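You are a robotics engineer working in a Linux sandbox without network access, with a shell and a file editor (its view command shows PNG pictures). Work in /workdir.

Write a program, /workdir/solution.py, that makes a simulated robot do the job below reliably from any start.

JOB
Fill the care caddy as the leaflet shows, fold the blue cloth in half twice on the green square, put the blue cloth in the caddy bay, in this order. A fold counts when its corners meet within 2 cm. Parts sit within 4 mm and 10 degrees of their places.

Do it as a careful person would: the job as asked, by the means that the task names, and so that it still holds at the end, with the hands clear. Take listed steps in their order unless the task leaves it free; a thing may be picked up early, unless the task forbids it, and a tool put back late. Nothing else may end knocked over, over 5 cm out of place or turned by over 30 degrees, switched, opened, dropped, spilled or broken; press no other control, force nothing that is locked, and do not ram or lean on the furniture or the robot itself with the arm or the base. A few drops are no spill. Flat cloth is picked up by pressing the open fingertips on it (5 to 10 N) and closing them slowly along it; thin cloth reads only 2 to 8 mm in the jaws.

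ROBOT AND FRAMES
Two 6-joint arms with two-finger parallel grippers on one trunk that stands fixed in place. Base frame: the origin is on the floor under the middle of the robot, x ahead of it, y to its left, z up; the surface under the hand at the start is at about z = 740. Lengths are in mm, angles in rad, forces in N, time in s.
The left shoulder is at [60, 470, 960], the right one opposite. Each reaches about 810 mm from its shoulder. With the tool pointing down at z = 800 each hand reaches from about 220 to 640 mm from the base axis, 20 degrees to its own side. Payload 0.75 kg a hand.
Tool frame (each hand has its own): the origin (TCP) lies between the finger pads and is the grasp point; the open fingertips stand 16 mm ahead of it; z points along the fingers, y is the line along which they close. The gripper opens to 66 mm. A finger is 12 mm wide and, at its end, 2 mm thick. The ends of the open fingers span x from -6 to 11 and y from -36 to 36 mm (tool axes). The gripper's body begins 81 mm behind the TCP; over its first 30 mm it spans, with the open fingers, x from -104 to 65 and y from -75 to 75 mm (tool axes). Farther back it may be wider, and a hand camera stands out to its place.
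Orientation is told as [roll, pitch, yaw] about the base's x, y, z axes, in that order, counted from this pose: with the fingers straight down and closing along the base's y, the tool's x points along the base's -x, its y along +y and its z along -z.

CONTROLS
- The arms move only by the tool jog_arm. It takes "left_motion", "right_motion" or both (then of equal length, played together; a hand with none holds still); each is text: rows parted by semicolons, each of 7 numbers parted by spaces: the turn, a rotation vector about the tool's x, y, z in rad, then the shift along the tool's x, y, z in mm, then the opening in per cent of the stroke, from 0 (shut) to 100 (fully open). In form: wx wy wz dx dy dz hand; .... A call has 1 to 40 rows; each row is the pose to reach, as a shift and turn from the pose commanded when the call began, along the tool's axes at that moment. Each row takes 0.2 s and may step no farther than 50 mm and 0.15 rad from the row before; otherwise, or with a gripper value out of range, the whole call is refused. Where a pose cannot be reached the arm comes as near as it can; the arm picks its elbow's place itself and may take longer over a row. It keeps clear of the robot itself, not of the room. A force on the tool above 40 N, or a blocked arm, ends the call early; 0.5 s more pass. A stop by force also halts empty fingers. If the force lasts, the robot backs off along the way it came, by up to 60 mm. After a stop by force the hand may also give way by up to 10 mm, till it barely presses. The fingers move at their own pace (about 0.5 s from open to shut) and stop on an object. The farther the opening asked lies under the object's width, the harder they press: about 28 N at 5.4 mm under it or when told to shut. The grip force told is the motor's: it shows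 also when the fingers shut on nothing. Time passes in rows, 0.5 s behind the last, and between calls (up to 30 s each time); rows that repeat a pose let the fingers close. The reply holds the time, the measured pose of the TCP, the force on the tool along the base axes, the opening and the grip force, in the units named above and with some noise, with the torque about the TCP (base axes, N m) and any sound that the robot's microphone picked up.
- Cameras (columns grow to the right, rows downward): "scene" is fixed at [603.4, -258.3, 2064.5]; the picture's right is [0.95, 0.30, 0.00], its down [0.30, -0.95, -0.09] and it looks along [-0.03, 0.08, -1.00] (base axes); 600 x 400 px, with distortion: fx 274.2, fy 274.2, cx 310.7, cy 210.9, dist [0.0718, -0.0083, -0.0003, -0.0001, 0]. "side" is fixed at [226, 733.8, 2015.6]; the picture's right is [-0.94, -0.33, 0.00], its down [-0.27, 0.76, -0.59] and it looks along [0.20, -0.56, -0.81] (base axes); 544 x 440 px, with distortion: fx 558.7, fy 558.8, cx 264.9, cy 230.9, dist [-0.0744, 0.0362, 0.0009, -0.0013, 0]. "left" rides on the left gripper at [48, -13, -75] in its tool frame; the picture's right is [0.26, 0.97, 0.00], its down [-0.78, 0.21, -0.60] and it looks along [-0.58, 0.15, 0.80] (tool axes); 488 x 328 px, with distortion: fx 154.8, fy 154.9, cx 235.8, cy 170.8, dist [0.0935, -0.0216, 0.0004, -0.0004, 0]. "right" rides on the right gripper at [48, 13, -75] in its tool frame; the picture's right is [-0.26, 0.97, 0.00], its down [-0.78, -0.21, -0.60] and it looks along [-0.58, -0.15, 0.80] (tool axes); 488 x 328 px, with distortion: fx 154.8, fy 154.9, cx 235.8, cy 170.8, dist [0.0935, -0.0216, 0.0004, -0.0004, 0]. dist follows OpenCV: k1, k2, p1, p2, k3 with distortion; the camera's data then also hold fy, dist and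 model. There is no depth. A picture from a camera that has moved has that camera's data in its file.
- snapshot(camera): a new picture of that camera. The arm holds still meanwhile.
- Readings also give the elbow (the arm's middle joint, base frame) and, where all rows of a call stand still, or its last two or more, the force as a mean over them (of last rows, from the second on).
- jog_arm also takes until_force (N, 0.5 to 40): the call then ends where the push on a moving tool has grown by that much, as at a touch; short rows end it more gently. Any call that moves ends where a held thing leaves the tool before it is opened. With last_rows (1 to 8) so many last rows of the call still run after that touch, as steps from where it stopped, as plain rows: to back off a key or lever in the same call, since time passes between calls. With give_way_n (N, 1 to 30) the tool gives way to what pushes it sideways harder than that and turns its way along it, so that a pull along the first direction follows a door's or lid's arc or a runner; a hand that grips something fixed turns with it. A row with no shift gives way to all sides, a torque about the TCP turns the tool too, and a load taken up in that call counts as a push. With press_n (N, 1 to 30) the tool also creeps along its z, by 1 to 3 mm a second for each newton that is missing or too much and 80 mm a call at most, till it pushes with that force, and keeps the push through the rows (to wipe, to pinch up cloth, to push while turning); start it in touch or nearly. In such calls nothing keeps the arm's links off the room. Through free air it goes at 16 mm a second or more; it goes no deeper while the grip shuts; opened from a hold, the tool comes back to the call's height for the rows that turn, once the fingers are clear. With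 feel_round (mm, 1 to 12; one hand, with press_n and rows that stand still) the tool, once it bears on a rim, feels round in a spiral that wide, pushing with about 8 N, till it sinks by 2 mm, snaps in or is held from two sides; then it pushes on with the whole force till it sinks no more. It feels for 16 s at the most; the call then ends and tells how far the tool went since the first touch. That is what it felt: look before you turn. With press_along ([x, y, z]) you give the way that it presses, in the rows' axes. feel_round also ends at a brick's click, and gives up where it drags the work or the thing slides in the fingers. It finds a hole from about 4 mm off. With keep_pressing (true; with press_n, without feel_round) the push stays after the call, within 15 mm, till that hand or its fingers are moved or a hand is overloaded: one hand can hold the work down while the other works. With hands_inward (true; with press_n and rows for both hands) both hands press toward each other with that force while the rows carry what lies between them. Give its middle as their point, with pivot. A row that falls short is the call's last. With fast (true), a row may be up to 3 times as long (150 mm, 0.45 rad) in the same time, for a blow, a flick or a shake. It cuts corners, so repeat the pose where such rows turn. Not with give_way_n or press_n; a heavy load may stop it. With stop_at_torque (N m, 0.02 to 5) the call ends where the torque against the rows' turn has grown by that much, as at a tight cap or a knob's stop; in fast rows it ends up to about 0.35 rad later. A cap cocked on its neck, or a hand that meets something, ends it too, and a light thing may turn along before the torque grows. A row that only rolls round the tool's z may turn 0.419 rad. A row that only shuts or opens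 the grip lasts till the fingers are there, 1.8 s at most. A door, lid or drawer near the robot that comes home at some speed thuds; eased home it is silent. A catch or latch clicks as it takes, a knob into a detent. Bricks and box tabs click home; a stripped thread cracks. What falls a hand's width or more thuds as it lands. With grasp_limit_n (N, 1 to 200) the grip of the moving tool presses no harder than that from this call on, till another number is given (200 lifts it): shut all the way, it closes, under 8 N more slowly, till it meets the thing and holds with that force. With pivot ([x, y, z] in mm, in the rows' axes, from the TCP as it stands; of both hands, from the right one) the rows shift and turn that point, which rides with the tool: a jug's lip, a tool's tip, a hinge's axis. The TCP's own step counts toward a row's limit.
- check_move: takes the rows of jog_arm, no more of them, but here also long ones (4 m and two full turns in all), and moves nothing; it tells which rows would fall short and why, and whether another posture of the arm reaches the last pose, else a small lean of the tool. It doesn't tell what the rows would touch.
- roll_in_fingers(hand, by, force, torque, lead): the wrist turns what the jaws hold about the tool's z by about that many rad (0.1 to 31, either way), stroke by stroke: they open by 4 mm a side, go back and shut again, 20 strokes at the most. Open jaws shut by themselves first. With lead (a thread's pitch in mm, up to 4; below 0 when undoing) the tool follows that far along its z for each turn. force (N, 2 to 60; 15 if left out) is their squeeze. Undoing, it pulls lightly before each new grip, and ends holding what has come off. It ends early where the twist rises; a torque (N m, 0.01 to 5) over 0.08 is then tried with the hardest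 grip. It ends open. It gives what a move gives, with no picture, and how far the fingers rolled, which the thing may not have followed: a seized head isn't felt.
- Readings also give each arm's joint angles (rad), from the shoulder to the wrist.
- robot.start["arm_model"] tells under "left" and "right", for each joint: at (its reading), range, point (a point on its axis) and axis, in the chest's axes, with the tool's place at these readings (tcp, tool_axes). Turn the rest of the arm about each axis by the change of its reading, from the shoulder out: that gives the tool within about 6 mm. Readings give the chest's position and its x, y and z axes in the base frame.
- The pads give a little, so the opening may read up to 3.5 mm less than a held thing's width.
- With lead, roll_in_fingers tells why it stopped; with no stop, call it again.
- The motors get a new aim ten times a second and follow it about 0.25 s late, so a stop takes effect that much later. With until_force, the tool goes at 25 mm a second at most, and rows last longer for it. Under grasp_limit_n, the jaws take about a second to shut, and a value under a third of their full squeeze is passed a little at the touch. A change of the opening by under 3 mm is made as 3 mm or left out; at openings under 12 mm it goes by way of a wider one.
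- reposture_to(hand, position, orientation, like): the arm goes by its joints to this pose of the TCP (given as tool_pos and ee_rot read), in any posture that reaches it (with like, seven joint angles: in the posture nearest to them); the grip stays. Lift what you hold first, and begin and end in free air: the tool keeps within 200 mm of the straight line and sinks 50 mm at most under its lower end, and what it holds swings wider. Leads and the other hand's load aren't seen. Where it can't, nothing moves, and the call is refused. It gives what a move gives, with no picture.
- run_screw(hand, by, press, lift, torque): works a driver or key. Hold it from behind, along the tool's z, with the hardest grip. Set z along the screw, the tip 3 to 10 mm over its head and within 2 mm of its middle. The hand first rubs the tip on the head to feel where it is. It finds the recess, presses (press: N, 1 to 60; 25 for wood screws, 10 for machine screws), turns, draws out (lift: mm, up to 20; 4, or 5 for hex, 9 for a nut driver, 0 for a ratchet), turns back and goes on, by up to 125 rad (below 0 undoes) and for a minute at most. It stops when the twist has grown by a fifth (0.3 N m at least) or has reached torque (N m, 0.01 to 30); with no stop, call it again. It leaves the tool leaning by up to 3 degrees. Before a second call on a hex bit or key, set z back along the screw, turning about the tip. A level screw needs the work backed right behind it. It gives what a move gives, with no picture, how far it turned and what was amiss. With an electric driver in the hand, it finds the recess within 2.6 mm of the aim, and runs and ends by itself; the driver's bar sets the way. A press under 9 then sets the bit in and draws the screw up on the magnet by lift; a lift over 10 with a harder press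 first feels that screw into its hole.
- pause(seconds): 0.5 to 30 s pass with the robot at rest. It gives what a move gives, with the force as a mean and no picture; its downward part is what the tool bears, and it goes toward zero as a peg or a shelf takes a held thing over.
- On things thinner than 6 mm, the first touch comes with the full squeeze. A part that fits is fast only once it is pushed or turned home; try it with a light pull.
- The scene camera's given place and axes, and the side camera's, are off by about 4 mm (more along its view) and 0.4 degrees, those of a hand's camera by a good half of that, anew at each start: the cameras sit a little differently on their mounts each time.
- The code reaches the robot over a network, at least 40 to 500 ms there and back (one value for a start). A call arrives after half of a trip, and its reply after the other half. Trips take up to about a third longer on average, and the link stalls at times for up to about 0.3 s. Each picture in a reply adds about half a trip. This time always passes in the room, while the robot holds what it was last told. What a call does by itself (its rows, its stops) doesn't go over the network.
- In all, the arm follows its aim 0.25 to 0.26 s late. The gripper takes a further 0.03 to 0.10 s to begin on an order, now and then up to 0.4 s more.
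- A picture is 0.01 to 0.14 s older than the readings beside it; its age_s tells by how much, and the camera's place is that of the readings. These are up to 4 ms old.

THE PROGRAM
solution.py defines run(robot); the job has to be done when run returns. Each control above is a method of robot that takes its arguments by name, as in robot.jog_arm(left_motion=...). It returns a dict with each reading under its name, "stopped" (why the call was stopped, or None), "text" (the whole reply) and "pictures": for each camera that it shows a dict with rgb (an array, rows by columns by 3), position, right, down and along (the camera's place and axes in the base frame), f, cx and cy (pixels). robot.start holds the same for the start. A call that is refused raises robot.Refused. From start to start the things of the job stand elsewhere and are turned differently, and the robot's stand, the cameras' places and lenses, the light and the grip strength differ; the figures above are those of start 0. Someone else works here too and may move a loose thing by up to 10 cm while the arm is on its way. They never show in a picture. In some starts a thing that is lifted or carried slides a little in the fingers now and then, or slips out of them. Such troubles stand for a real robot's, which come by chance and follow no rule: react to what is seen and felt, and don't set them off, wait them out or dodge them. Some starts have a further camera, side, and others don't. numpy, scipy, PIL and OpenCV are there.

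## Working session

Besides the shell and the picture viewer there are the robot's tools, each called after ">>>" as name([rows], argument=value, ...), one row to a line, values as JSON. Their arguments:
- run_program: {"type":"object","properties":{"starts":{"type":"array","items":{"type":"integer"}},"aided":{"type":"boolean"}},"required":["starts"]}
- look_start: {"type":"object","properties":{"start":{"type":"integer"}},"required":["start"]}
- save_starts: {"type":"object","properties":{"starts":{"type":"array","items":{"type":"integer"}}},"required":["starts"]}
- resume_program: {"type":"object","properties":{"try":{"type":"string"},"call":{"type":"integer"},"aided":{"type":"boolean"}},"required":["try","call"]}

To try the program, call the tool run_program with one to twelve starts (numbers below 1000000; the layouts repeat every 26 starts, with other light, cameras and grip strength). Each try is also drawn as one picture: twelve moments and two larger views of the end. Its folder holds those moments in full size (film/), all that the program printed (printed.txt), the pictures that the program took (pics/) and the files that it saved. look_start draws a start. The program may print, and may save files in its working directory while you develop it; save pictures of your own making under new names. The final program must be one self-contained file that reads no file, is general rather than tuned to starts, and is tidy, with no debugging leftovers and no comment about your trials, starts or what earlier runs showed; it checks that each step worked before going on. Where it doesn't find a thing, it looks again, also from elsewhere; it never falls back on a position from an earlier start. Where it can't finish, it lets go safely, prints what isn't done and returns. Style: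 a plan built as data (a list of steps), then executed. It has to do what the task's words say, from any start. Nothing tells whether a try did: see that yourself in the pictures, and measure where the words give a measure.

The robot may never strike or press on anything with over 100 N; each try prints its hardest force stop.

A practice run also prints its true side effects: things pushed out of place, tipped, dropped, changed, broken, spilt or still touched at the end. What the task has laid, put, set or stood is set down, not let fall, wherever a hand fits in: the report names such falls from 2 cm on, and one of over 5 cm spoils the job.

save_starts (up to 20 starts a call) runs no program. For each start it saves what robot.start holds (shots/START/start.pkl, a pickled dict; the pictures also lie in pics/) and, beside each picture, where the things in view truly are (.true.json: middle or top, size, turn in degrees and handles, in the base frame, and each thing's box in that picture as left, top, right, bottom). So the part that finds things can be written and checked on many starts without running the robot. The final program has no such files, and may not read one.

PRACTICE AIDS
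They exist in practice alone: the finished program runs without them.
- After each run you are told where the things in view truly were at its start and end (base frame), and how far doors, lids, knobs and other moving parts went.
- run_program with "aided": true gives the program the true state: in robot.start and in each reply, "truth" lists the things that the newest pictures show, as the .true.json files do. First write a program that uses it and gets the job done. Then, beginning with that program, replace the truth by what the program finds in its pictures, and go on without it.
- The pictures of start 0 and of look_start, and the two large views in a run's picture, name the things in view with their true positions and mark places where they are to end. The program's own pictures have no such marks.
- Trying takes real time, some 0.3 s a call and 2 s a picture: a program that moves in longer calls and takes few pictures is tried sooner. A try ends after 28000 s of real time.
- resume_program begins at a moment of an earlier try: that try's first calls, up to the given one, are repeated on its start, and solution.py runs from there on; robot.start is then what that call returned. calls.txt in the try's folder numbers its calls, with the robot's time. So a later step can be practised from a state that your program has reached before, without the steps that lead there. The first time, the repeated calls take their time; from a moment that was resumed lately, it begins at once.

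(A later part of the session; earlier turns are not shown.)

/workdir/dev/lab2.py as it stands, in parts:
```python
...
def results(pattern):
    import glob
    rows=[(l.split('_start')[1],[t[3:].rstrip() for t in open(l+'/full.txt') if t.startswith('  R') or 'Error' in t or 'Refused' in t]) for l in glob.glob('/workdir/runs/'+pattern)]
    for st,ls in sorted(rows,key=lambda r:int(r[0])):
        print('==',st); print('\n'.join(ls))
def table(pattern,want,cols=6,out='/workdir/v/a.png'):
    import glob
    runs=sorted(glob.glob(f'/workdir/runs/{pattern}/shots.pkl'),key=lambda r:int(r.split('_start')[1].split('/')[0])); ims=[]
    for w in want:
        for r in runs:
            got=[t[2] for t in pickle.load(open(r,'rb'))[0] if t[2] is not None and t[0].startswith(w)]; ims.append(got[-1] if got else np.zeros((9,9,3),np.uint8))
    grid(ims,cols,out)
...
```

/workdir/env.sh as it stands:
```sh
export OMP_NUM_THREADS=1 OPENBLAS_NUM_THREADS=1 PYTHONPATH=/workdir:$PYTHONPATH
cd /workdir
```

>>> run_program(starts=[1,6,0,2,4,5,7,8,10,12,13,14], aided=true)

```text
start 1: the program ran to its end; ended at 723 s after 410 calls; force stops 0; side effects: none; picture: runs/094_start1/film.png
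truly, at the start (base frame, mm): grease tub middle [318.0, 280.0, 764.0], turned 23.0 degrees; oil bottle middle [314.0, 113.0, 785.0], turned -151.0 degrees; red nozzle brush middle [277.0, -146.0, 793.0], turned -61.0 degrees; yellow nozzle brush middle [325.0, -76.0, 793.0], turned -124.0 degrees; purple nozzle brush middle [327.0, 33.0, 793.0], turned -76.0 degrees; grease tub lid middle [275.0, 195.0, 746.0], turned 81.0 degrees; oil bottle cap middle [294.0, -17.0, 749.0], turned 88.0 degrees; blue cloth middle [452.0, -188.0, 741.0], its own corners [[265.0, -106.0, 741.0], [363.0, -365.0, 741.0], [630.0, -271.0, 741.0], [529.0, -8.0, 743.0]], 100% lying open; green square top [527.0, -515.0, 740.0], turned 90.0 degrees; caddy bay top [462.0, 100.0, 744.0], turned 90.0 degrees; care caddy middle [462.0, 155.0, 750.0], turned -90.0 degrees
truly, at the end (base frame, mm): grease tub middle [507.0, 272.0, 768.0], turned 10.0 degrees; oil bottle middle [417.0, 271.0, 789.0], turned -127.0 degrees; red nozzle brush middle [521.0, 216.0, 797.0], turned 107.0 degrees; yellow nozzle brush middle [462.0, 215.0, 797.0], turned -76.0 degrees; purple nozzle brush middle [402.0, 215.0, 797.0], turned -135.0 degrees; grease tub lid middle [507.0, 272.0, 791.0], turned 93.0 degrees; oil bottle cap middle [417.0, 271.0, 827.0], turned -95.0 degrees; blue cloth middle [456.0, 99.0, 752.0], its own corners [[393.0, 36.0, 759.0], [405.0, 29.0, 745.0], [411.0, 31.0, 747.0], [414.0, 32.0, 761.0]], 25% lying open; green square top [527.0, -515.0, 740.0], turned 90.0 degrees; caddy bay top [463.0, 99.0, 744.0], turned 90.0 degrees; care caddy middle [462.0, 154.0, 750.0], turned -90.0 degrees; filter cartridge middle [602.0, 718.0, 750.0], turned -90.0 degrees
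truly, parts that move: white spares box right front ear turns from 90 (shut) to 0 (open) degrees: -0 at the start, -0 to -0 on the way, -0 at the end
RETRY purple [ 1.7 -2.2 15.4]

start 6: the program ran to its end; ended at 836 s after 521 calls; force stops 0; side effects: none; picture: runs/094_start6/film.png
truly, at the start (base frame, mm): grease tub middle [408.0, 188.0, 764.0], turned 80.0 degrees; oil bottle middle [362.0, -4.0, 785.0], turned -60.0 degrees; red nozzle brush middle [419.0, -105.0, 793.0], turned -71.0 degrees; yellow nozzle brush middle [472.0, -296.0, 794.0], turned -117.0 degrees; purple nozzle brush middle [435.0, -13.0, 793.0], turned -76.0 degrees; grease tub lid middle [394.0, 106.0, 746.0], turned 2.0 degrees; oil bottle cap middle [393.0, -175.0, 749.0], turned 119.0 degrees; blue cloth middle [567.0, -298.0, 741.0], its own corners [[461.0, -121.0, 741.0], [394.0, -394.0, 741.0], [667.0, -466.0, 741.0], [733.0, -193.0, 743.0]], 100% lying open; green square top [627.0, -615.0, 740.0], turned 90.0 degrees; caddy bay top [562.0, 0.0, 744.0], turned 90.0 degrees; care caddy middle [562.0, 55.0, 750.0], turned -90.0 degrees
truly, at the end (base frame, mm): grease tub middle [610.0, 169.0, 768.0], turned 92.0 degrees; oil bottle middle [520.0, 170.0, 789.0], turned -62.0 degrees; red nozzle brush middle [624.0, 114.0, 797.0], turned 35.0 degrees; yellow nozzle brush middle [565.0, 114.0, 797.0], turned 26.0 degrees; purple nozzle brush middle [505.0, 114.0, 797.0], turned -41.0 degrees; grease tub lid middle [610.0, 169.0, 791.0], turned 26.0 degrees; oil bottle cap middle [520.0, 170.0, 827.0], turned -124.0 degrees; blue cloth middle [582.0, 0.0, 753.0], its own corners [[486.0, 84.0, 757.0], [552.0, -87.0, 745.0], [544.0, -91.0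, 747.0], [563.0, -67.0, 768.0]], 30% lying open; green square top [627.0, -615.0, 740.0], turned 90.0 degrees; caddy bay top [563.0, -2.0, 744.0], turned 90.0 degrees; care caddy middle [564.0, 53.0, 750.0], turned -90.0 degrees; seal tin middle [522.0, 617.0, 750.0], turned -78.0 degrees; fuse carton middle [612.0, 613.0, 750.0], turned -96.0 degrees; white spares box right front ear middle [530.0, 720.0, 741.0], turned to -0.0 degrees (shut 90.0, open 0.0); caddy leaflet middle [875.0, -16.0, 873.0], turned -89.0 degrees
truly, parts that move: white spares box right front ear turns from 90 (shut) to 0 (open) degrees: -0 at the start, -0 to -0 on the way, -0 at the end
looking again, since the red is not where it was
RETRY purple [ 0.7 -1.2 14.5]

start 0: the program ran to its end; ended at 715 s after 437 calls; force stops 0; side effects: none; picture: runs/094_start0/film.png
truly, at the start (base frame, mm): grease tub middle [353.0, 278.0, 764.0], turned -93.0 degrees; oil bottle middle [391.0, -51.0, 786.0], turned -162.0 degrees; red nozzle brush middle [297.0, -61.0, 793.0], turned -71.0 degrees; yellow nozzle brush middle [362.0, -158.0, 795.0], turned -90.0 degrees; purple nozzle brush middle [375.0, 31.0, 793.0], turned -76.0 degrees; grease tub lid middle [324.0, 187.0, 746.0], turned 103.0 degrees; oil bottle cap middle [316.0, -163.0, 749.0], turned -60.0 degrees; blue cloth middle [496.0, -157.0, 741.0], its own corners [[338.0, -28.0, 741.0], [365.0, -307.0, 741.0], [647.0, -282.0, 741.0], [617.0, -3.0, 743.0]], 100% lying open; green square top [577.0, -515.0, 740.0], turned 90.0 degrees; caddy bay top [512.0, 100.0, 744.0], turned 90.0 degrees; care caddy middle [512.0, 155.0, 750.0], turned -90.0 degrees
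truly, at the end (base frame, mm): grease tub middle [557.0, 274.0, 768.0], turned -93.0 degrees; oil bottle middle [468.0, 273.0, 789.0], turned 65.0 degrees; red nozzle brush middle [573.0, 217.0, 797.0], turned -70.0 degrees; yellow nozzle brush middle [512.0, 217.0, 797.0], turned 76.0 degrees; purple nozzle brush middle [453.0, 217.0, 797.0], turned -100.0 degrees; grease tub lid middle [557.0, 274.0, 791.0], turned 115.0 degrees; oil bottle cap middle [468.0, 273.0, 827.0], turned -82.0 degrees; blue cloth middle [506.0, 104.0, 750.0], its own corners [[456.0, 43.0, 751.0], [456.0, 28.0, 745.0], [460.0, 32.0, 747.0], [467.0, 39.0, 761.0]], 26% lying open; green square top [577.0, -515.0, 740.0], turned 90.0 degrees; caddy bay top [512.0, 100.0, 744.0], turned 90.0 degrees; care caddy middle [512.0, 155.0, 750.0], turned -90.0 degrees; seal tin middle [472.0, 717.0, 750.0], turned -78.0 degrees; caddy leaflet middle [850.0, 68.0, 873.0], turned -95.0 degrees; fuse carton middle [562.0, 713.0, 750.0], turned -96.0 degrees
RETRY purple [ 2.6 -1.5 16.2]

start 2: the program ran to its end; ended at 646 s after 355 calls; force stops 0; side effects: none; picture: runs/094_start2/film.png
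truly, at the start (base frame, mm): grease tub middle [373.0, 237.0, 764.0], turned 151.0 degrees; oil bottle middle [304.0, 66.0, 785.0], turned 139.0 degrees; red nozzle brush middle [290.0, -78.0, 793.0], turned -102.0 degrees; yellow nozzle brush middle [313.0, -134.0, 793.0], turned -98.0 degrees; purple nozzle brush middle [417.0, -84.0, 795.0], turned -79.0 degrees; grease tub lid middle [318.0, 147.0, 746.0], turned -174.0 degrees; oil bottle cap middle [352.0, 51.0, 749.0], turned -167.0 degrees; blue cloth middle [545.0, -183.0, 741.0], its own corners [[396.0, -41.0, 741.0], [402.0, -319.0, 741.0], [685.0, -320.0, 741.0], [678.0, -40.0, 743.0]], 100% lying open; green square top [577.0, -565.0, 740.0], turned 90.0 degrees; caddy bay top [512.0, 50.0, 744.0], turned 90.0 degrees; care caddy middle [512.0, 105.0, 750.0], turned -90.0 degrees
truly, at the end (base frame, mm): grease tub middle [558.0, 220.0, 768.0], turned 141.0 degrees; oil bottle middle [470.0, 218.0, 789.0], turned 141.0 degrees; red nozzle brush middle [575.0, 164.0, 797.0], turned -53.0 degrees; yellow nozzle brush middle [516.0, 163.0, 797.0], turned -14.0 degrees; purple nozzle brush middle [456.0, 162.0, 797.0], turned 6.0 degrees; grease tub lid middle [558.0, 220.0, 791.0], turned -136.0 degrees; oil bottle cap middle [470.0, 218.0, 827.0], turned 72.0 degrees; blue cloth middle [509.0, 52.0, 752.0], its own corners [[449.0, 10.0, 751.0], [489.0, -22.0, 745.0], [472.0, -30.0, 748.0], [444.0, -12.0, 755.0]], 27% lying open; green square top [577.0, -565.0, 740.0], turned 90.0 degrees; caddy bay top [518.0, 47.0, 744.0], turned 91.0 degrees; care caddy middle [517.0, 102.0, 750.0], turned -89.0 degrees; fuse carton middle [562.0, 663.0, 750.0], turned -96.0 degrees; filter cartridge middle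 [652.0, 668.0, 750.0], turned -90.0 degrees
truly, parts that move: white spares box right front ear turns from 90 (shut) to 0 (open) degrees: -0 at the start, -0 to -0 on the way, -0 at the end

start 4: the program ran to its end; ended at 740 s after 449 calls; force stops 0; side effects: none; picture: runs/094_start4/film.png
truly, at the start (base frame, mm): grease tub middle [367.0, 28.0, 764.0], turned -104.0 degrees; oil bottle middle [392.0, -140.0, 786.0], turned 179.0 degrees; red nozzle brush middle [344.0, -177.0, 793.0], turned -105.0 degrees; yellow nozzle brush middle [366.0, -239.0, 750.0], turned -28.0 degrees; purple nozzle brush middle [425.0, -86.0, 793.0], turned -86.0 degrees; grease tub lid middle [307.0, 176.0, 746.0], turned 113.0 degrees; oil bottle cap middle [300.0, -16.0, 749.0], turned 131.0 degrees; blue cloth middle [523.0, -220.0, 741.0], its own corners [[343.0, -123.0, 741.0], [422.0, -391.0, 741.0], [694.0, -316.0, 741.0], [613.0, -47.0, 743.0]], 100% lying open; green square top [577.0, -565.0, 740.0], turned 90.0 degrees; caddy bay top [512.0, 50.0, 744.0], turned 90.0 degrees; care caddy middle [512.0, 105.0, 750.0], turned -90.0 degrees
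truly, at the end (base frame, mm): grease tub middle [560.0, 221.0, 768.0], turned -127.0 degrees; oil bottle middle [471.0, 220.0, 789.0], turned -86.0 degrees; red nozzle brush middle [576.0, 164.0, 797.0], turned -8.0 degrees; yellow nozzle brush middle [516.0, 164.0, 797.0], turned -172.0 degrees; purple nozzle brush middle [484.0, -57.0, 750.0], turned 91.0 degrees; grease tub lid middle [560.0, 221.0, 791.0], turned 124.0 degrees; oil bottle cap middle [471.0, 220.0, 827.0], turned -8.0 degrees; blue cloth middle [523.0, -220.0, 741.0], its own corners [[343.0, -123.0, 741.0], [422.0, -391.0, 741.0], [694.0, -316.0, 741.0], [613.0, -47.0, 743.0]], 100% lying open; green square top [577.0, -565.0, 740.0], turned 90.0 degrees; caddy bay top [514.0, 48.0, 744.0], turned 90.0 degrees; care caddy middle [515.0, 103.0, 750.0], turned -90.0 degrees
truly, parts that move: white spares box right front ear turns from 90 (shut) to 0 (open) degrees: -0 at the start, -0 to -0 on the way, -0 at the end
looking again, since the cap is not where it was
looking again, since the red is not where it was
looking again, since the purple is not where it was
looking again, since there is no way to take hold of the purple
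looking again, since there is no way to take hold of the purple
looking again, since there is no way to take hold of the purple
looking again, since there is no way to take hold of the purple
looking again, since there is no way to take hold of the purple
looking again, since there is no way to take hold of the purple
looking again, since there is no way to take hold of the purple
looking again, since there is no way to take hold of the purple
Traceback (most recent call last):
  File "/workdir/dev/wrap.py", line 35, in g
  File "/workdir/dev/lab2.py", line 140, in run
  File "/workdir/lib.py", line 1475, in fill
lib.Trouble: the purple could not be brought to its place

start 5: the program ran to its end; ended at 727 s after 454 calls; force stops 0; side effects: none; picture: runs/094_start5/film.png
truly, at the start (base frame, mm): grease tub middle [310.0, 216.0, 764.0], turned 100.0 degrees; oil bottle middle [394.0, -87.0, 785.0], turned 147.0 degrees; red nozzle brush middle [308.0, -87.0, 793.0], turned -75.0 degrees; yellow nozzle brush middle [391.0, -194.0, 793.0], turned -64.0 degrees; purple nozzle brush middle [361.0, 33.0, 793.0], turned -57.0 degrees; grease tub lid middle [294.0, 75.0, 746.0], turned 90.0 degrees; oil bottle cap middle [338.0, -228.0, 749.0], turned 133.0 degrees; blue cloth middle [576.0, -182.0, 741.0], its own corners [[425.0, -46.0, 751.0], [438.0, -324.0, 741.0], [720.0, -314.0, 741.0], [704.0, -33.0, 743.0]], 100% lying open; green square top [577.0, -565.0, 740.0], turned 90.0 degrees; caddy bay top [512.0, 50.0, 744.0], turned 90.0 degrees; care caddy middle [512.0, 105.0, 750.0], turned -90.0 degrees
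truly, at the end (base frame, mm): grease tub middle [558.0, 223.0, 768.0], turned 112.0 degrees; oil bottle middle [468.0, 223.0, 789.0], turned -177.0 degrees; red nozzle brush middle [573.0, 167.0, 797.0], turned -51.0 degrees; yellow nozzle brush middle [511.0, 168.0, 797.0], turned -5.0 degrees; purple nozzle brush middle [453.0, 168.0, 797.0], turned -93.0 degrees; grease tub lid middle [558.0, 223.0, 791.0], turned 139.0 degrees; oil bottle cap middle [468.0, 223.0, 827.0], turned 50.0 degrees; blue cloth middle [513.0, 53.0, 750.0], its own corners [[457.0, 1.0, 755.0], [472.0, -14.0, 745.0], [459.0, -16.0, 745.0], [455.0, -12.0, 759.0]], 28% lying open; green square top [577.0, -565.0, 740.0], turned 90.0 degrees; caddy bay top [511.0, 51.0, 744.0], turned 90.0 degrees; care caddy middle [512.0, 106.0, 750.0], turned -90.0 degrees; seal tin middle [472.0, 667.0, 750.0], turned -78.0 degrees; fuse carton middle [562.0, 663.0, 750.0], turned -96.0 degrees; white spares box right front ear middle [480.0, 770.0, 741.0], turned to -0.0 degrees (shut 90.0, open 0.0); caddy leaflet middle [839.0, 41.0, 873.0], turned -87.0 degrees; filter cartridge middle [652.0, 668.0, 750.0], turned -90.0 degrees
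truly, parts that move: white spares box right front ear turns from 90 (shut) to 0 (open) degrees: -0 at the start, -0 to -0 on the way, -0 at the end

start 7: the program ran to its end; ended at 1206 s after 718 calls; force stops 0; side effects: none; picture: runs/094_start7/film.png
truly, at the start (base frame, mm): grease tub middle [356.0, 228.0, 764.0], turned 39.0 degrees; oil bottle middle [407.0, 60.0, 785.0], turned 23.0 degrees; red nozzle brush middle [392.0, -102.0, 793.0], turned -92.0 degrees; yellow nozzle brush middle [427.0, -226.0, 793.0], turned -94.0 degrees; purple nozzle brush middle [388.0, -36.0, 793.0], turned -79.0 degrees; grease tub lid middle [385.0, 130.0, 746.0], turned -162.0 degrees; oil bottle cap middle [409.0, -152.0, 749.0], turned 113.0 degrees; blue cloth middle [618.0, -195.0, 741.0], its own corners [[468.0, -53.0, 741.0], [476.0, -334.0, 741.0], [759.0, -332.0, 741.0], [752.0, -51.0, 743.0]], 100% lying open; green square top [627.0, -565.0, 740.0], turned 90.0 degrees; caddy bay top [562.0, 50.0, 744.0], turned 90.0 degrees; care caddy middle [562.0, 105.0, 750.0], turned -90.0 degrees
truly, at the end (base frame, mm): grease tub middle [608.0, 221.0, 768.0], turned 60.0 degrees; oil bottle middle [520.0, 221.0, 789.0], turned 47.0 degrees; red nozzle brush middle [624.0, 166.0, 797.0], turned -124.0 degrees; yellow nozzle brush middle [564.0, 164.0, 797.0], turned -10.0 degrees; purple nozzle brush middle [504.0, 164.0, 797.0], turned -39.0 degrees; grease tub lid middle [608.0, 221.0, 791.0], turned -138.0 degrees; oil bottle cap middle [520.0, 221.0, 827.0], turned 53.0 degrees; blue cloth middle [556.0, 44.0, 752.0], its own corners [[493.0, -22.0, 759.0], [495.0, -21.0, 746.0], [502.0, -27.0, 747.0], [494.0, -21.0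, 756.0]], 25% lying open; green square top [627.0, -565.0, 740.0], turned 90.0 degrees; caddy bay top [563.0, 48.0, 744.0], turned 90.0 degrees; care caddy middle [563.0, 103.0, 750.0], turned -90.0 degrees; seal tin middle [522.0, 667.0, 750.0], turned -78.0 degrees; fuse carton middle [612.0, 663.0, 750.0], turned -96.0 degrees; white spares box right front ear middle [530.0, 770.0, 741.0], turned to -0.0 degrees (shut 90.0, open 0.0); caddy leaflet middle [905.0, 13.0, 873.0], turned -92.0 degrees
truly, parts that move: white spares box right front ear turns from 90 (shut) to 0 (open) degrees: -0 at the start, -0 to -0 on the way, -0 at the end
looking again, since the red is not where it was
looking again, since the red is not where it was
looking again, since the red is not where it was
looking again, since the red is not where it was
looking again, since the red is not where it was
looking again, since the red is not where it was
RETRY red [ 1.8 -1.1 16.8]
RETRY red [ 0.9 -1.6 15.9]
RETRY red [ 2.5 -0.3 18. ]
RETRY red [ 2.3  0.3 19.8]
FELT [-0.2 -2.6 18.2] [-13.2   8.2   8.3]
RETRY red [-0.2 -2.6 18.2]
FELT [-0.8 -0.5 16.8] [16.9 -8.5  8.8]
RETRY red [-0.8 -0.5 16.8]
FELT [ 2.5 -1.  16. ] [15.4 -6.8 10.1]
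RETRY red [ 2.5 -1.  16. ]
looking again, since the red does not go into its place

start 8: the program ran to its end; ended at 765 s after 411 calls; force stops 0; side effects: none; picture: runs/094_start8/film.png
truly, at the start (base frame, mm): grease tub middle [379.0, 282.0, 764.0], turned 115.0 degrees; oil bottle middle [372.0, -158.0, 785.0], turned 141.0 degrees; red nozzle brush middle [346.0, 0.0, 793.0], turned -84.0 degrees; yellow nozzle brush middle [412.0, -78.0, 793.0], turned -108.0 degrees; purple nozzle brush middle [459.0, -55.0, 793.0], turned -61.0 degrees; grease tub lid middle [375.0, 120.0, 746.0], turned 73.0 degrees; oil bottle cap middle [383.0, 200.0, 749.0], turned 123.0 degrees; blue cloth middle [621.0, -150.0, 741.0], its own corners [[481.0, 2.0, 741.0], [470.0, -280.0, 741.0], [753.0, -295.0, 741.0], [764.0, -15.0, 743.0]], 100% lying open; green square top [627.0, -515.0, 740.0], turned 90.0 degrees; caddy bay top [562.0, 100.0, 744.0], turned 90.0 degrees; care caddy middle [562.0, 155.0, 750.0], turned -90.0 degrees
truly, at the end (base frame, mm): grease tub middle [611.0, 283.0, 768.0], turned -26.0 degrees; oil bottle middle [521.0, 278.0, 789.0], turned 178.0 degrees; red nozzle brush middle [629.0, 229.0, 797.0], turned -81.0 degrees; yellow nozzle brush middle [570.0, 225.0, 797.0], turned -61.0 degrees; purple nozzle brush middle [510.0, 222.0, 797.0], turned 26.0 degrees; grease tub lid middle [611.0, 283.0, 791.0], turned 115.0 degrees; oil bottle cap middle [521.0, 278.0, 827.0], turned -162.0 degrees; blue cloth middle [550.0, 82.0, 753.0], its own corners [[467.0, 39.0, 770.0], [520.0, 15.0, 754.0], [509.0, 13.0, 762.0], [508.0, 17.0, 780.0]], 27% lying open; green square top [627.0, -515.0, 740.0], turned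 90.0 degrees; caddy bay top [577.0, 109.0, 744.0], turned 94.0 degrees; care caddy middle [573.0, 164.0, 750.0], turned -86.0 degrees; caddy leaflet middle [875.0, 64.0, 873.0], turned -94.0 degrees; seal tin middle [522.0, 718.0, 750.0], turned -78.0 degrees; fuse carton middle [612.0, 713.0, 750.0], turned -96.0 degrees
looking again, since the left arm was stopped: stopped in row 6 (left hand): the held thing left the tool; the commanded pose is now the measured one

start 10: the program ran to its end; ended at 790 s after 465 calls; force stops 0; side effects: none; picture: runs/094_start10/film.png
truly, at the start (base frame, mm): grease tub middle [362.0, 130.0, 764.0], turned -94.0 degrees; oil bottle middle [348.0, -52.0, 785.0], turned -64.0 degrees; red nozzle brush middle [386.0, -117.0, 793.0], turned -94.0 degrees; yellow nozzle brush middle [408.0, -353.0, 794.0], turned -81.0 degrees; purple nozzle brush middle [385.0, -251.0, 795.0], turned -106.0 degrees; grease tub lid middle [342.0, 35.0, 746.0], turned -141.0 degrees; oil bottle cap middle [329.0, -261.0, 749.0], turned -69.0 degrees; blue cloth middle [495.0, -314.0, 741.0], its own corners [[327.0, -195.0, 741.0], [376.0, -472.0, 741.0], [655.0, -427.0, 741.0], [606.0, -152.0, 743.0]], 100% lying open; green square top [577.0, -665.0, 740.0], turned 90.0 degrees; caddy bay top [512.0, -50.0, 744.0], turned 90.0 degrees; care caddy middle [512.0, 5.0, 750.0], turned -90.0 degrees
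truly, at the end (base frame, mm): grease tub middle [557.0, 123.0, 768.0], turned -105.0 degrees; oil bottle middle [469.0, 123.0, 789.0], turned -41.0 degrees; red nozzle brush middle [573.0, 65.0, 797.0], turned -106.0 degrees; yellow nozzle brush middle [513.0, 66.0, 797.0], turned 15.0 degrees; purple nozzle brush middle [453.0, 66.0, 797.0], turned -106.0 degrees; grease tub lid middle [557.0, 123.0, 791.0], turned -117.0 degrees; oil bottle cap middle [469.0, 123.0, 827.0], turned 79.0 degrees; blue cloth middle [509.0, -51.0, 751.0], its own corners [[430.0, -94.0, 745.0], [471.0, -121.0, 745.0], [461.0, -128.0, 746.0], [464.0, -120.0, 760.0]], 28% lying open; green square top [577.0, -665.0, 740.0], turned 90.0 degrees; caddy bay top [512.0, -50.0, 744.0], turned 90.0 degrees; care caddy middle [512.0, 5.0, 750.0], turned -90.0 degrees; fuse carton middle [562.0, 563.0, 750.0], turned -96.0 degrees; white spares box right front ear middle [480.0, 670.0, 741.0], turned to -0.0 degrees (shut 90.0, open 0.0); white spares box right side middle [572.0, 670.0, 741.0], turned to -0.0 degrees (shut 90.0, open 0.0); filter cartridge middle [652.0, 568.0, 750.0], turned -90.0 degrees; white spares box inner wall middle [423.0, 778.0, 741.0], turned to -0.0 degrees (shut 90.0, open 0.0)
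truly, parts that move: white spares box right front ear turns from 90 (shut) to 0 (open) degrees: -0 at the start, -0 to -0 on the way, -0 at the end; white spares box right side turns from 90 (shut) to 0 (open) degrees: -0 at the start, -0 to -0 on the way, -0 at the end; white spares box inner wall turns from 90 (shut) to 0 (open) degrees: -0 at the start, -0 to -0 on the way, -0 at the end; white spares box front wall turns from 90 (shut) to 0 (open) degrees: -0 at the start, -0 to -0 on the way, -0 at the end

start 12: the program ran to its end; ended at 655 s after 427 calls; force stops 0; side effects: none; picture: runs/094_start12/film.png
truly, at the start (base frame, mm): grease tub middle [298.0, 169.0, 764.0], turned -73.0 degrees; oil bottle middle [391.0, -270.0, 785.0], turned 157.0 degrees; red nozzle brush middle [343.0, -78.0, 793.0], turned -88.0 degrees; yellow nozzle brush middle [323.0, -185.0, 793.0], turned -106.0 degrees; purple nozzle brush middle [387.0, -172.0, 793.0], turned -119.0 degrees; grease tub lid middle [355.0, -19.0, 746.0], turned -107.0 degrees; oil bottle cap middle [380.0, 77.0, 749.0], turned 75.0 degrees; blue cloth middle [563.0, -228.0, 742.0], its own corners [[436.0, -85.0, 779.0], [402.0, -344.0, 741.0], [683.0, -383.0, 741.0], [714.0, -105.0, 750.0]], 100% lying open; green square top [577.0, -615.0, 740.0], turned 90.0 degrees; caddy bay top [512.0, 0.0, 744.0], turned 90.0 degrees; care caddy middle [512.0, 55.0, 750.0], turned -90.0 degrees
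truly, at the end (base frame, mm): grease tub middle [561.0, 170.0, 768.0], turned -62.0 degrees; oil bottle middle [472.0, 170.0, 789.0], turned -156.0 degrees; red nozzle brush middle [576.0, 114.0, 797.0], turned -89.0 degrees; yellow nozzle brush middle [517.0, 114.0, 797.0], turned -22.0 degrees; purple nozzle brush middle [455.0, 114.0, 797.0], turned -143.0 degrees; grease tub lid middle [561.0, 170.0, 791.0], turned -163.0 degrees; oil bottle cap middle [472.0, 170.0, 827.0], turned 101.0 degrees; blue cloth middle [370.0, -451.0, 746.0], its own corners [[307.0, -382.0, 758.0], [307.0, -587.0, 741.0], [308.0, -574.0, 743.0], [349.0, -369.0, 752.0]], 46% lying open; green square top [577.0, -615.0, 740.0], turned 90.0 degrees; caddy bay top [515.0, -2.0, 744.0], turned 90.0 degrees; seal tin middle [472.0, 618.0, 750.0], turned -78.0 degrees; fuse carton middle [562.0, 613.0, 750.0], turned -96.0 degrees; white spares box right front ear middle [480.0, 721.0, 741.0], turned to -0.0 degrees (shut 90.0, open 0.0); white spares box right side middle [572.0, 721.0, 741.0], turned to -0.0 degrees (shut 90.0, open 0.0)
truly, parts that move: white spares box right front ear turns from 90 (shut) to 0 (open) degrees: -0 at the start, -0 to -0 on the way, -0 at the end; white spares box right side turns from 90 (shut) to 0 (open) degrees: -0 at the start, -0 to -0 on the way, -0 at the end; white spares box inner wall turns from 90 (shut) to 0 (open) degrees: -0 at the start, -0 to -0 on the way, -0 at the end
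looking again, since the lid is not where it was
RETRY red [ 1.4 -1.2 16.5]

start 13: the program ran to its end; ended at 992 s after 527 calls; force stops 0; side effects: none; picture: runs/094_start13/film.png
truly, at the start (base frame, mm): grease tub middle [316.0, 212.0, 764.0], turned -161.0 degrees; oil bottle middle [301.0, 34.0, 785.0], turned 87.0 degrees; red nozzle brush middle [331.0, -121.0, 793.0], turned -121.0 degrees; yellow nozzle brush middle [334.0, -197.0, 793.0], turned -91.0 degrees; purple nozzle brush middle [381.0, -122.0, 793.0], turned -105.0 degrees; grease tub lid middle [337.0, 100.0, 746.0], turned -36.0 degrees; oil bottle cap middle [377.0, -175.0, 749.0], turned 80.0 degrees; blue cloth middle [534.0, -192.0, 742.0], its own corners [[431.0, -31.0, 781.0], [358.0, -285.0, 741.0], [630.0, -363.0, 741.0], [702.0, -91.0, 743.0]], 100% lying open; green square top [577.0, -565.0, 740.0], turned 90.0 degrees; caddy bay top [512.0, 50.0, 744.0], turned 90.0 degrees; care caddy middle [512.0, 105.0, 750.0], turned -90.0 degrees
truly, at the end (base frame, mm): grease tub middle [560.0, 220.0, 768.0], turned -138.0 degrees; oil bottle middle [471.0, 220.0, 789.0], turned 111.0 degrees; red nozzle brush middle [576.0, 164.0, 797.0], turned -119.0 degrees; yellow nozzle brush middle [517.0, 165.0, 797.0], turned -45.0 degrees; purple nozzle brush middle [457.0, 166.0, 797.0], turned 145.0 degrees; grease tub lid middle [560.0, 220.0, 791.0], turned 38.0 degrees; oil bottle cap middle [471.0, 220.0, 827.0], turned 96.0 degrees; blue cloth middle [522.0, 49.0, 749.0], its own corners [[446.0, -6.0, 746.0], [454.0, -19.0, 745.0], [457.0, -15.0, 747.0], [479.0, -27.0, 750.0]], 28% lying open; green square top [577.0, -565.0, 740.0], turned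 90.0 degrees; caddy bay top [515.0, 48.0, 744.0], turned 90.0 degrees; care caddy middle [515.0, 103.0, 750.0], turned -90.0 degrees; seal tin middle [472.0, 667.0, 750.0], turned -78.0 degrees; fuse carton middle [562.0, 663.0, 750.0], turned -96.0 degrees; caddy leaflet middle [817.0, -8.0, 873.0], turned -80.0 degrees; white spares box right front ear middle [480.0, 770.0, 741.0], turned to -0.0 degrees (shut 90.0, open 0.0); filter cartridge middle [652.0, 668.0, 750.0], turned -90.0 degrees
truly, parts that move: white spares box right front ear turns from 90 (shut) to 0 (open) degrees: -0 at the start, -0 to -0 on the way, -0 at the end
RETRY bottle [ 2.  -0.9 17.7]
looking again, since the cap lies the other way round
RETRY yellow [ 3.5 -1.4 18.6]

start 14: the program ran to its end; ended at 552 s after 281 calls; force stops 0; side effects: none; picture: runs/094_start14/film.png
truly, at the start (base frame, mm): grease tub middle [378.0, 234.0, 764.0], turned -88.0 degrees; oil bottle middle [323.0, -193.0, 785.0], turned -84.0 degrees; red nozzle brush middle [394.0, -155.0, 795.0], turned -86.0 degrees; yellow nozzle brush middle [437.0, -97.0, 795.0], turned -72.0 degrees; purple nozzle brush middle [316.0, -11.0, 793.0], turned -89.0 degrees; grease tub lid middle [351.0, 139.0, 746.0], turned -178.0 degrees; oil bottle cap middle [289.0, 151.0, 749.0], turned 123.0 degrees; blue cloth middle [511.0, -194.0, 741.0], its own corners [[347.0, -72.0, 741.0], [389.0, -349.0, 741.0], [668.0, -312.0, 741.0], [627.0, -37.0, 746.0]], 100% lying open; green square top [577.0, -565.0, 740.0], turned 90.0 degrees; caddy bay top [512.0, 50.0, 744.0], turned 90.0 degrees; care caddy middle [512.0, 105.0, 750.0], turned -90.0 degrees
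truly, at the end (base frame, mm): grease tub middle [558.0, 222.0, 768.0], turned -112.0 degrees; oil bottle middle [323.0, -193.0, 785.0], turned -84.0 degrees; red nozzle brush middle [394.0, -155.0, 795.0], turned -86.0 degrees; yellow nozzle brush middle [437.0, -97.0, 795.0], turned -72.0 degrees; purple nozzle brush middle [316.0, -11.0, 793.0], turned -89.0 degrees; grease tub lid middle [558.0, 222.0, 791.0], turned 169.0 degrees; oil bottle cap middle [289.0, 151.0, 749.0], turned 123.0 degrees; blue cloth middle [511.0, -194.0, 741.0], its own corners [[347.0, -72.0, 741.0], [389.0, -349.0, 741.0], [668.0, -312.0, 741.0], [627.0, -37.0, 746.0]], 100% lying open; green square top [577.0, -565.0, 740.0], turned 90.0 degrees; caddy bay top [512.0, 50.0, 744.0], turned 90.0 degrees; care caddy middle [512.0, 105.0, 750.0], turned -90.0 degrees
truly, parts that move: white spares box right front ear turns from 90 (shut) to 0 (open) degrees: -0 at the start, -0 to -0 on the way, -0 at the end
looking again, since the bottle is not where it was
looking again, since the bottle is not where it was
looking again, since the bottle is not where it was
looking again, since the bottle is not where it was
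looking again, since the bottle is not where it was
looking again, since the bottle is not where it was
looking again, since the bottle is not where it was
looking again, since the bottle is not where it was
looking again, since the bottle is not where it was
Traceback (most recent call last):
  File "/workdir/dev/wrap.py", line 35, in g
  File "/workdir/dev/lab2.py", line 140, in run
  File "/workdir/lib.py", line 1475, in fill
lib.Trouble: the bottle could not be brought to its place
```

```bash
cd /workdir; . ./env.sh; python -c "
from dev.lab2 import *
results('094_*'); table('094_*',('two','bay T','bay'))" | cut -c1-170
```

```text
== 0
 tub 1/0/0 lid 1/0/0 bot 1/0/0 cap 1/0/0 red 1/0/0 yel 1/0/0 pur 1/0/0
 one A [11, 24] B [-4, 20] top 29 crease [140, 144, 142, 146, 146, 142, 138] drift [4, 14] 1
 fixB w2.0 A [11, 14] B [6, 3] top 18 crease [140, 142, 142, 146, 146, 142, 138] drift [2, 16] 1
 fixA w2.0 A [10, -2] B [5, 4] top 16 crease [134, 136, 138, 142, 142, 138, 136] drift [-3, 18] 3
   w 3.9 in hand [[-1, 4, 1], [5, -3, 9]] slack 30
 two W2 spread 9/16 z [16, 5, 3, 1] top 31 open 0.29 ADBC [[2,3,16],[8,-2,5],[1,2,3],[-1,-2,1]] drift [-7, -2]
   w 3.5 3.5 end -30 lean 40.0 spread 14/31 z [40, 33, 20, 12] top 64 open 0.19
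 bay T2 spread 16/27 z [27, 22, 12, 4] top 49 open 0.25 [[-65,-129,23],[-79,-121,18],[-76,-127,8],[-79,-127,0]] outline [[-91,-3],[-79,-127],[57,-111],[29,-6]]
 bay shoved [21, 62] -5 lean 54 spread 15/26 z [26, 22, 12, 4] top 49 open 0.25 [[-65,-129,22],[-78,-121,18],[-76,-127,8],[-79,-126,0]] outline [[-91,-3],[-79,-126],[57,-
 bay shoved [21, 62] -5 lean 54 spread 16/22 z [21, 11, 7, 5] top 34 open 0.26 [[-43,-63,17],[-54,-59,7],[-50,-70,3],[-54,-74,1]] outline [[-77,57],[-54,-74],[84,-51],[49
== 1
 tub 0/0/0 lid 0/0/0 bot 1/0/0 cap 1/0/0 red 1/0/0 yel 0/0/0 pur 0/0/0
 one A [42, 8] B [7, 7] top 35 crease [122, 134, 146, 146, 148, 142, 140] drift [-4, 20] 5
 fixA w2.8 A [3, 16] B [7, 8] top 21 crease [132, 134, 134, 140, 142, 138, 138] drift [0, 22] 4
 fixA w2.1 A [10, 0] B [7, 6] top 15 crease [130, 132, 134, 140, 142, 138, 140] drift [-2, 24] 4
   w 4.5 in hand [[-4, 4, 2], [2, -4, 12]] slack 26
 two W2 spread 13/18 z [16, 9, 3, 1] top 29 open 0.28 ADBC [[-3,6,16],[2,-5,9],[2,4,3],[-2,-4,1]] drift [-5, -2]
 pat spread 13/18 z [16, 9, 3, 1] top 29 open 0.28
   w 20.3 4.2 end 5 lean 40.0 spread 17/22 z [43, 37, 29, 29] top 53 open 0.2
 bay T0 spread 21/22 z [44, 39, 33, 34] top 45 open 0.22 [[-54,-87,40],[-73,-97,35],[-60,-97,29],[-66,-100,30]] outline [[-85,17],[-73,-97],[63,-87],[43,7]]
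 bay shoved [13, 40] -3 lean 46 spread 21/22 z [21, 19, 7, 5] top 35 open 0.25 [[-44,-70,17],[-65,-66,15],[-47,-71,3],[-53,-73,1]] outline [[-67,62],[-65,-66],[80,-48],[5
== 2
 tub 1/0/0 lid 1/0/0 bot 1/0/0 cap 1/0/0 red 1/0/0 yel 0/0/0 pur 1/0/0
 one A [10, 16] B [-2, -1] top 41 crease [72, 88, 98, 110, 126, 138, 140] drift [-4, 18] -3
 fixA w2.5 A [17, 20] B [-2, 0] top 34 crease [74, 88, 98, 108, 126, 134, 138] drift [-6, 18] -2
 fixA w3.1 A [16, 21] B [-5, 0] top 30 crease [72, 86, 92, 104, 122, 134, 140] drift [-10, 42] -3
 fixA w3.1 A [8, 16] B [-7, 1] top 32 crease [76, 86, 92, 104, 120, 132, 138] drift [-16, 62] -4
   w 4.2 in hand [[5, -8, -2], [5, -10, -3]] slack 12
 two W4 spread 42/42 z [21, 8, 2, 1] top 50 open 0.29 ADBC [[22,-16,21],[41,0,8],[0,-3,2],[0,3,1]] drift [16, -14]
   w 3.6 3.5 end 5 lean 40.0 spread 50/50 z [33, 27, 26, 23] top 55 open 0.23
 bay T0 spread 50/50 z [32, 27, 26, 23] top 42 open 0.26 [[-93,-98,28],[-90,-73,23],[-68,-112,22],[-51,-104,19]] outline [[-87,23],[-85,-105],[63,-80],[17,28]]
 bay shoved [23, 33] -5 lean 44 spread 51/52 z [15, 11, 8, 5] top 36 open 0.27 [[-71,-66,11],[-66,-44,7],[-43,-84,4],[-26,-76,1]] outline [[-64,56],[-61,-73],[89,-46],[64
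== 4

== 5
 tub 1/0/0 lid 1/0/0 bot 1/0/0 cap 1/0/0 red 1/0/0 yel 1/0/0 pur 1/0/0
 one A [15, 1] B [-36, 10] top 32 crease [122, 128, 128, 130, 128, 126, 120] drift [4, 14] -3
 fixB w1.9 A [-18, 19] B [1, -12] top 19 crease [120, 126, 126, 126, 128, 132, 138] drift [0, 10] -4
 fixA w2.3 A [0, 13] B [-7, -1] top 20 crease [136, 130, 130, 128, 130, 132, 134] drift [0, 16] -6
 fixA w2.7 A [-5, 3] B [-8, 1] top 20 crease [130, 126, 126, 126, 128, 130, 132] drift [4, 22] -8
   w 2.5 in hand [[1, 0, 1], [-4, 6, 5]] slack 12
 two W4 spread 22/26 z [14, 9, 1, 1] top 22 open 0.3 ADBC [[-1,-18,14],[0,4,9],[1,-5,1],[-1,5,1]] drift [4, -4]
 pat spread 22/26 z [14, 9, 1, 1] top 22 open 0.3
   w 2.1 2.1 end 10 lean 38.0 spread 21/25 z [28, 19, 14, 10] top 44 open 0.26
 bay T2 spread 21/26 z [29, 19, 15, 10] top 35 open 0.28 [[-65,-84,25],[-63,-77,15],[-64,-93,11],[-51,-94,6]] outline [[-80,32],[-73,-86],[74,-92],[68,13]]
 bay shoved [3, 33] 2 lean 42 spread 21/23 z [19, 15, 5, 5] top 40 open 0.28 [[-57,-66,15],[-55,-53,11],[-53,-70,1],[-40,-68,1]] outline [[-75,59],[-57,-66],[83,-59],[73,
== 6
 tub 2/0/0 lid 2/0/0 bot 1/0/0 cap 1/0/0 red 0/0/0 yel 1/0/0 pur 1/0/0
 one A [-12, 11] B [-22, -3] top 18 crease [130, 130, 128, 130, 132, 126, 126] drift [8, 6] -4
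 fixB w1.9 A [-14, 11] B [-9, -8] top 19 crease [132, 132, 128, 130, 130, 122, 120] drift [4, 0] -3
 fixB w2.0 A [-15, 12] B [-17, -10] top 19 crease [132, 130, 128, 128, 130, 124, 124] drift [6, -6] -1
 fixB w1.9 A [-14, 12] B [-6, -8] top 22 crease [132, 132, 128, 128, 128, 122, 122] drift [4, -13] 0
   w 3.4 in hand [[-3, 0, 4], [140, -61, -65]] slack 15
 two W4 spread 157/157 z [24, 2, 3, 1] top 45 open 0.36 ADBC [[11,9,24],[152,-24,2],[-4,-5,3],[4,5,1]] drift [0, -2]
 pat spread 157/157 z [24, 2, 3, 1] top 45 open 0.36
   entry spread 157/157 z [25, 2, 3, 1] top 36 open 0.36 [-8, -6] 47
   w 3.5 3.1 end 30 lean 40.0 spread 170/170 z [32, 30, 35, 26] top 58 open 0.26
 bay T1 spread 177/177 z [31, 34, 35, 26] top 44 open 0.32 [[-7,-77,27],[-109,56,30],[-19,-94,31],[-15,-94,22]] outline [[-109,56],[-30,-94],[63,-77],[12,60]]
 bay shoved [16, 13] -17 lean 34 spread 195/195 z [27, 12, 22, 5] top 44 open 0.31 [[-10,-72,23],[-95,88,8],[-25,-92,18],[-20,-92,1]] outline [[-95,88],[-25,-92],[60,-81]
 bay shoved [10, 2] -12 lean 34 spread 184/185 z [28, 17, 7, 5] top 43 open 0.3 [[-10,-67,24],[-87,84,13],[-29,-91,3],[-21,-87,1]] outline [[-87,84],[-29,-91],[60,-84],[2
== 7
 tub 0/0/0 lid 0/0/0 bot 2/0/0 cap 2/0/0 red 2/0/0 yel 1/0/0 pur 1/0/0
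 one A [9, 38] B [11, 13] top 45 crease [126, 134, 138, 142, 144, 144, 144] drift [-2, 28] -5
 fixA w2.9 A [28, 3] B [10, 11] top 22 crease [138, 138, 140, 144, 146, 142, 142] drift [-4, 24] -4
 fixA w2.9 A [4, 14] B [11, 8] top 20 crease [136, 138, 136, 142, 144, 142, 142] drift [-4, 30] -4
 fixB w3.4 A [4, 14] B [3, 2] top 25 crease [130, 132, 132, 130, 134, 126, 124] drift [0, 38] -4
   w 2.9 in hand [[4, -3, 1], [1, 1, 1]] slack 20
 two W2 spread 13/17 z [16, 12, 4, 5] top 30 open 0.28 ADBC [[9,-2,16],[3,2,12],[-2,5,4],[2,-5,5]] drift [4, -10]
   w 3.8 3.4 end -15 lean 40.0 spread 10/16 z [28, 28, 16, 18] top 61 open 0.21
 bay T0 spread 11/15 z [25, 25, 15, 17] top 45 open 0.23 [[-90,-122,21],[-88,-124,21],[-79,-123,11],[-86,-118,13]] outline [[-89,12],[-90,-122],[50,-96],[29,11]]
 bay shoved [25, 49] -5 lean 50 spread 10/16 z [16, 19, 7, 6] top 44 open 0.25 [[-68,-71,12],[-69,-72,15],[-60,-77,3],[-67,-71,2]] outline [[-65,64],[-69,-72],[72,-61],[5
== 8
 tub 2/0/0 lid 2/0/0 bot 1/0/0 cap 1/0/0 red 1/0/0 yel 1/0/0 pur 1/0/0
 one A [-3, 16] B [-18, 2] top 20 crease [138, 134, 134, 132, 132, 130, 130] drift [6, 16] -3
 fixB w2.2 A [-7, 15] B [-5, 1] top 19 crease [136, 132, 132, 130, 130, 132, 136] drift [5, 8] -3
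 fixA w2.5 A [2, 6] B [-11, 2] top 21 crease [138, 134, 134, 132, 130, 130, 134] drift [2, 18] -4
   w 2.5 in hand [[-2, 1, 2], [-6, 6, 6]] slack 25
 two W4 spread 22/27 z [18, 8, 3, 1] top 22 open 0.3 ADBC [[-8,-15,18],[2,-3,8],[0,-6,3],[0,6,1]] drift [7, -3]
   entry spread 23/28 z [18, 9, 2, 1] top 24 open 0.31 [3, -8] 44
   w 5.5 2.1 end -55 lean 42.0 spread 43/44 z [13, 1, 1, 1] top 48 open 0.25
 bay T1 spread 54/54 z [13, 1, 1, 1] top 43 open 0.26 [[-106,-142,9],[-133,-99,-3],[-100,-132,-3],[-88,-128,-3]] outline [[-122,-16],[-106,-142],[30,-122],[24,-23]]
 bay shoved [44, 76] 7 lean 64 spread 59/59 z [42, 21, 29, 22] top 42 open 0.28 [[-59,-91,38],[-99,-68,17],[-55,-91,25],[-44,-89,18]] outline [[-96,17],[-69,-95],[73,-64]
 bay shoved [13, 25] -5 lean 64 spread 58/60 z [40, 30, 22, 14] top 40 open 0.27 [[-54,-85,36],[-95,-63,26],[-53,-89,18],[-42,-87,10]] outline [[-89,22],[-66,-90],[77,-63
== 10
 tub 0/0/0 lid 0/0/0 bot 2/0/0 cap 2/0/0 red 2/0/0 yel 1/0/0 pur 1/0/0
 one A [2, 8] B [-17, 0] top 38 crease [70, 90, 106, 120, 128, 126, 130] drift [8, 20] -2
 fixB w1.9 A [-5, 16] B [-4, -7] top 36 crease [66, 86, 102, 120, 130, 132, 136] drift [6, 16] -2
 fixA w2.2 A [3, 14] B [-2, -8] top 36 crease [70, 90, 106, 124, 128, 132, 136] drift [7, 20] -4
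 fixA w2.2 A [3, 4] B [-3, -6] top 34 crease [76, 92, 108, 124, 128, 132, 136] drift [8, 30] -6
   w 2.8 in hand [[1, -2, 8], [2, -4, 11]] slack 28
 two W2 spread 10/16 z [15, 7, 2, 1] top 38 open 0.27 ADBC [[3,-5,15],[2,3,7],[-4,-3,2],[4,3,1]] drift [5, -3]
 pat spread 10/16 z [15, 7, 2, 1] top 38 open 0.27
   w 6.5 4.3 end 55 lean 28.0 spread 48/48 z [20, 5, 6, 5] top 57 open 0.24
 bay T2 spread 49/49 z [20, 10, 6, 5] top 42 open 0.27 [[-50,-67,16],[-81,-39,6],[-53,-74,2],[-42,-68,1]] outline [[-60,59],[-53,-74],[85,-57],[70,58]]
 bay shoved [-11, 4] 4 lean 16 spread 49/49 z [20, 5, 6, 5] top 35 open 0.28 [[-52,-71,16],[-86,-45,1],[-55,-79,2],[-45,-72,1]] outline [[-74,53],[-55,-79],[81,-54],[58,6
== 12
 tub 1/0/0 lid 1/0/0 bot 1/0/0 cap 1/0/0 red 0/0/0 yel 1/0/0 pur 1/0/0
 one A [15, 25] B [2, 18] top 24 crease [144, 144, 144, 148, 150, 142, 138] drift [-10, 20] -1
 fixA w1.8 A [31, 1] B [1, 17] top 19 crease [144, 140, 140, 144, 146, 140, 138] drift [-18, 18] 4
 fixA w1.9 A [24, 26] B [1, 15] top 19 crease [134, 138, 138, 144, 144, 138, 138] drift [-16, 14] 4
 fixA w3.6 A [42, -13] B [1, 13] top 39 crease [120, 128, 134, 140, 136, 138, 0] drift [-20, -20] 0
== 13
 tub 1/0/0 lid 1/0/0 bot 1/0/0 cap 1/0/0 red 1/0/0 yel 2/0/0 pur 3/0/0
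 one A [9, 25] B [3, 9] top 26 crease [146, 150, 148, 150, 150, 144, 138] drift [0, 22] -0
 fixA w1.8 A [12, 1] B [3, 9] top 16 crease [140, 140, 142, 146, 146, 140, 138] drift [0, 20] -1
 fixA w2.5 A [7, -11] B [3, 7] top 36 crease [130, 140, 146, 148, 146, 140, 136] drift [-4, 5] 0
 fixA w2.9 A [17, -6] B [2, 7] top 34 crease [146, 152, 156, 156, 152, 142, 138] drift [-9, 3] 4
   w 2.5 in hand [[-8, 10, 23], [2, -3, 13]] slack 22
 two W2 spread 24/25 z [1, 7, 3, 1] top 27 open 0.27 ADBC [[-18,11,1],[4,0,7],[3,2,3],[-3,-2,1]] drift [2, -1]
   entry spread 24/25 z [1, 6, 3, 1] top 27 open 0.27 [0, -5] 45
   w 2.9 2.5 end 20 lean 40.0 spread 39/41 z [25, 11, 10, 10] top 54 open 0.26
 bay T1 spread 37/41 z [24, 8, 10, 10] top 30 open 0.28 [[-39,-95,20],[-74,-82,4],[-62,-89,6],[-65,-92,6]] outline [[-69,42],[-65,-92],[76,-84],[61,52]]
 bay shoved [-1, 21] -5 lean 38 spread 39/39 z [10, 6, 7, 5] top 30 open 0.28 [[-43,-77,6],[-76,-56,2],[-65,-65,3],[-68,-69,1]] outline [[-61,67],[-68,-69],[73,-70],[69,6
== 14
```

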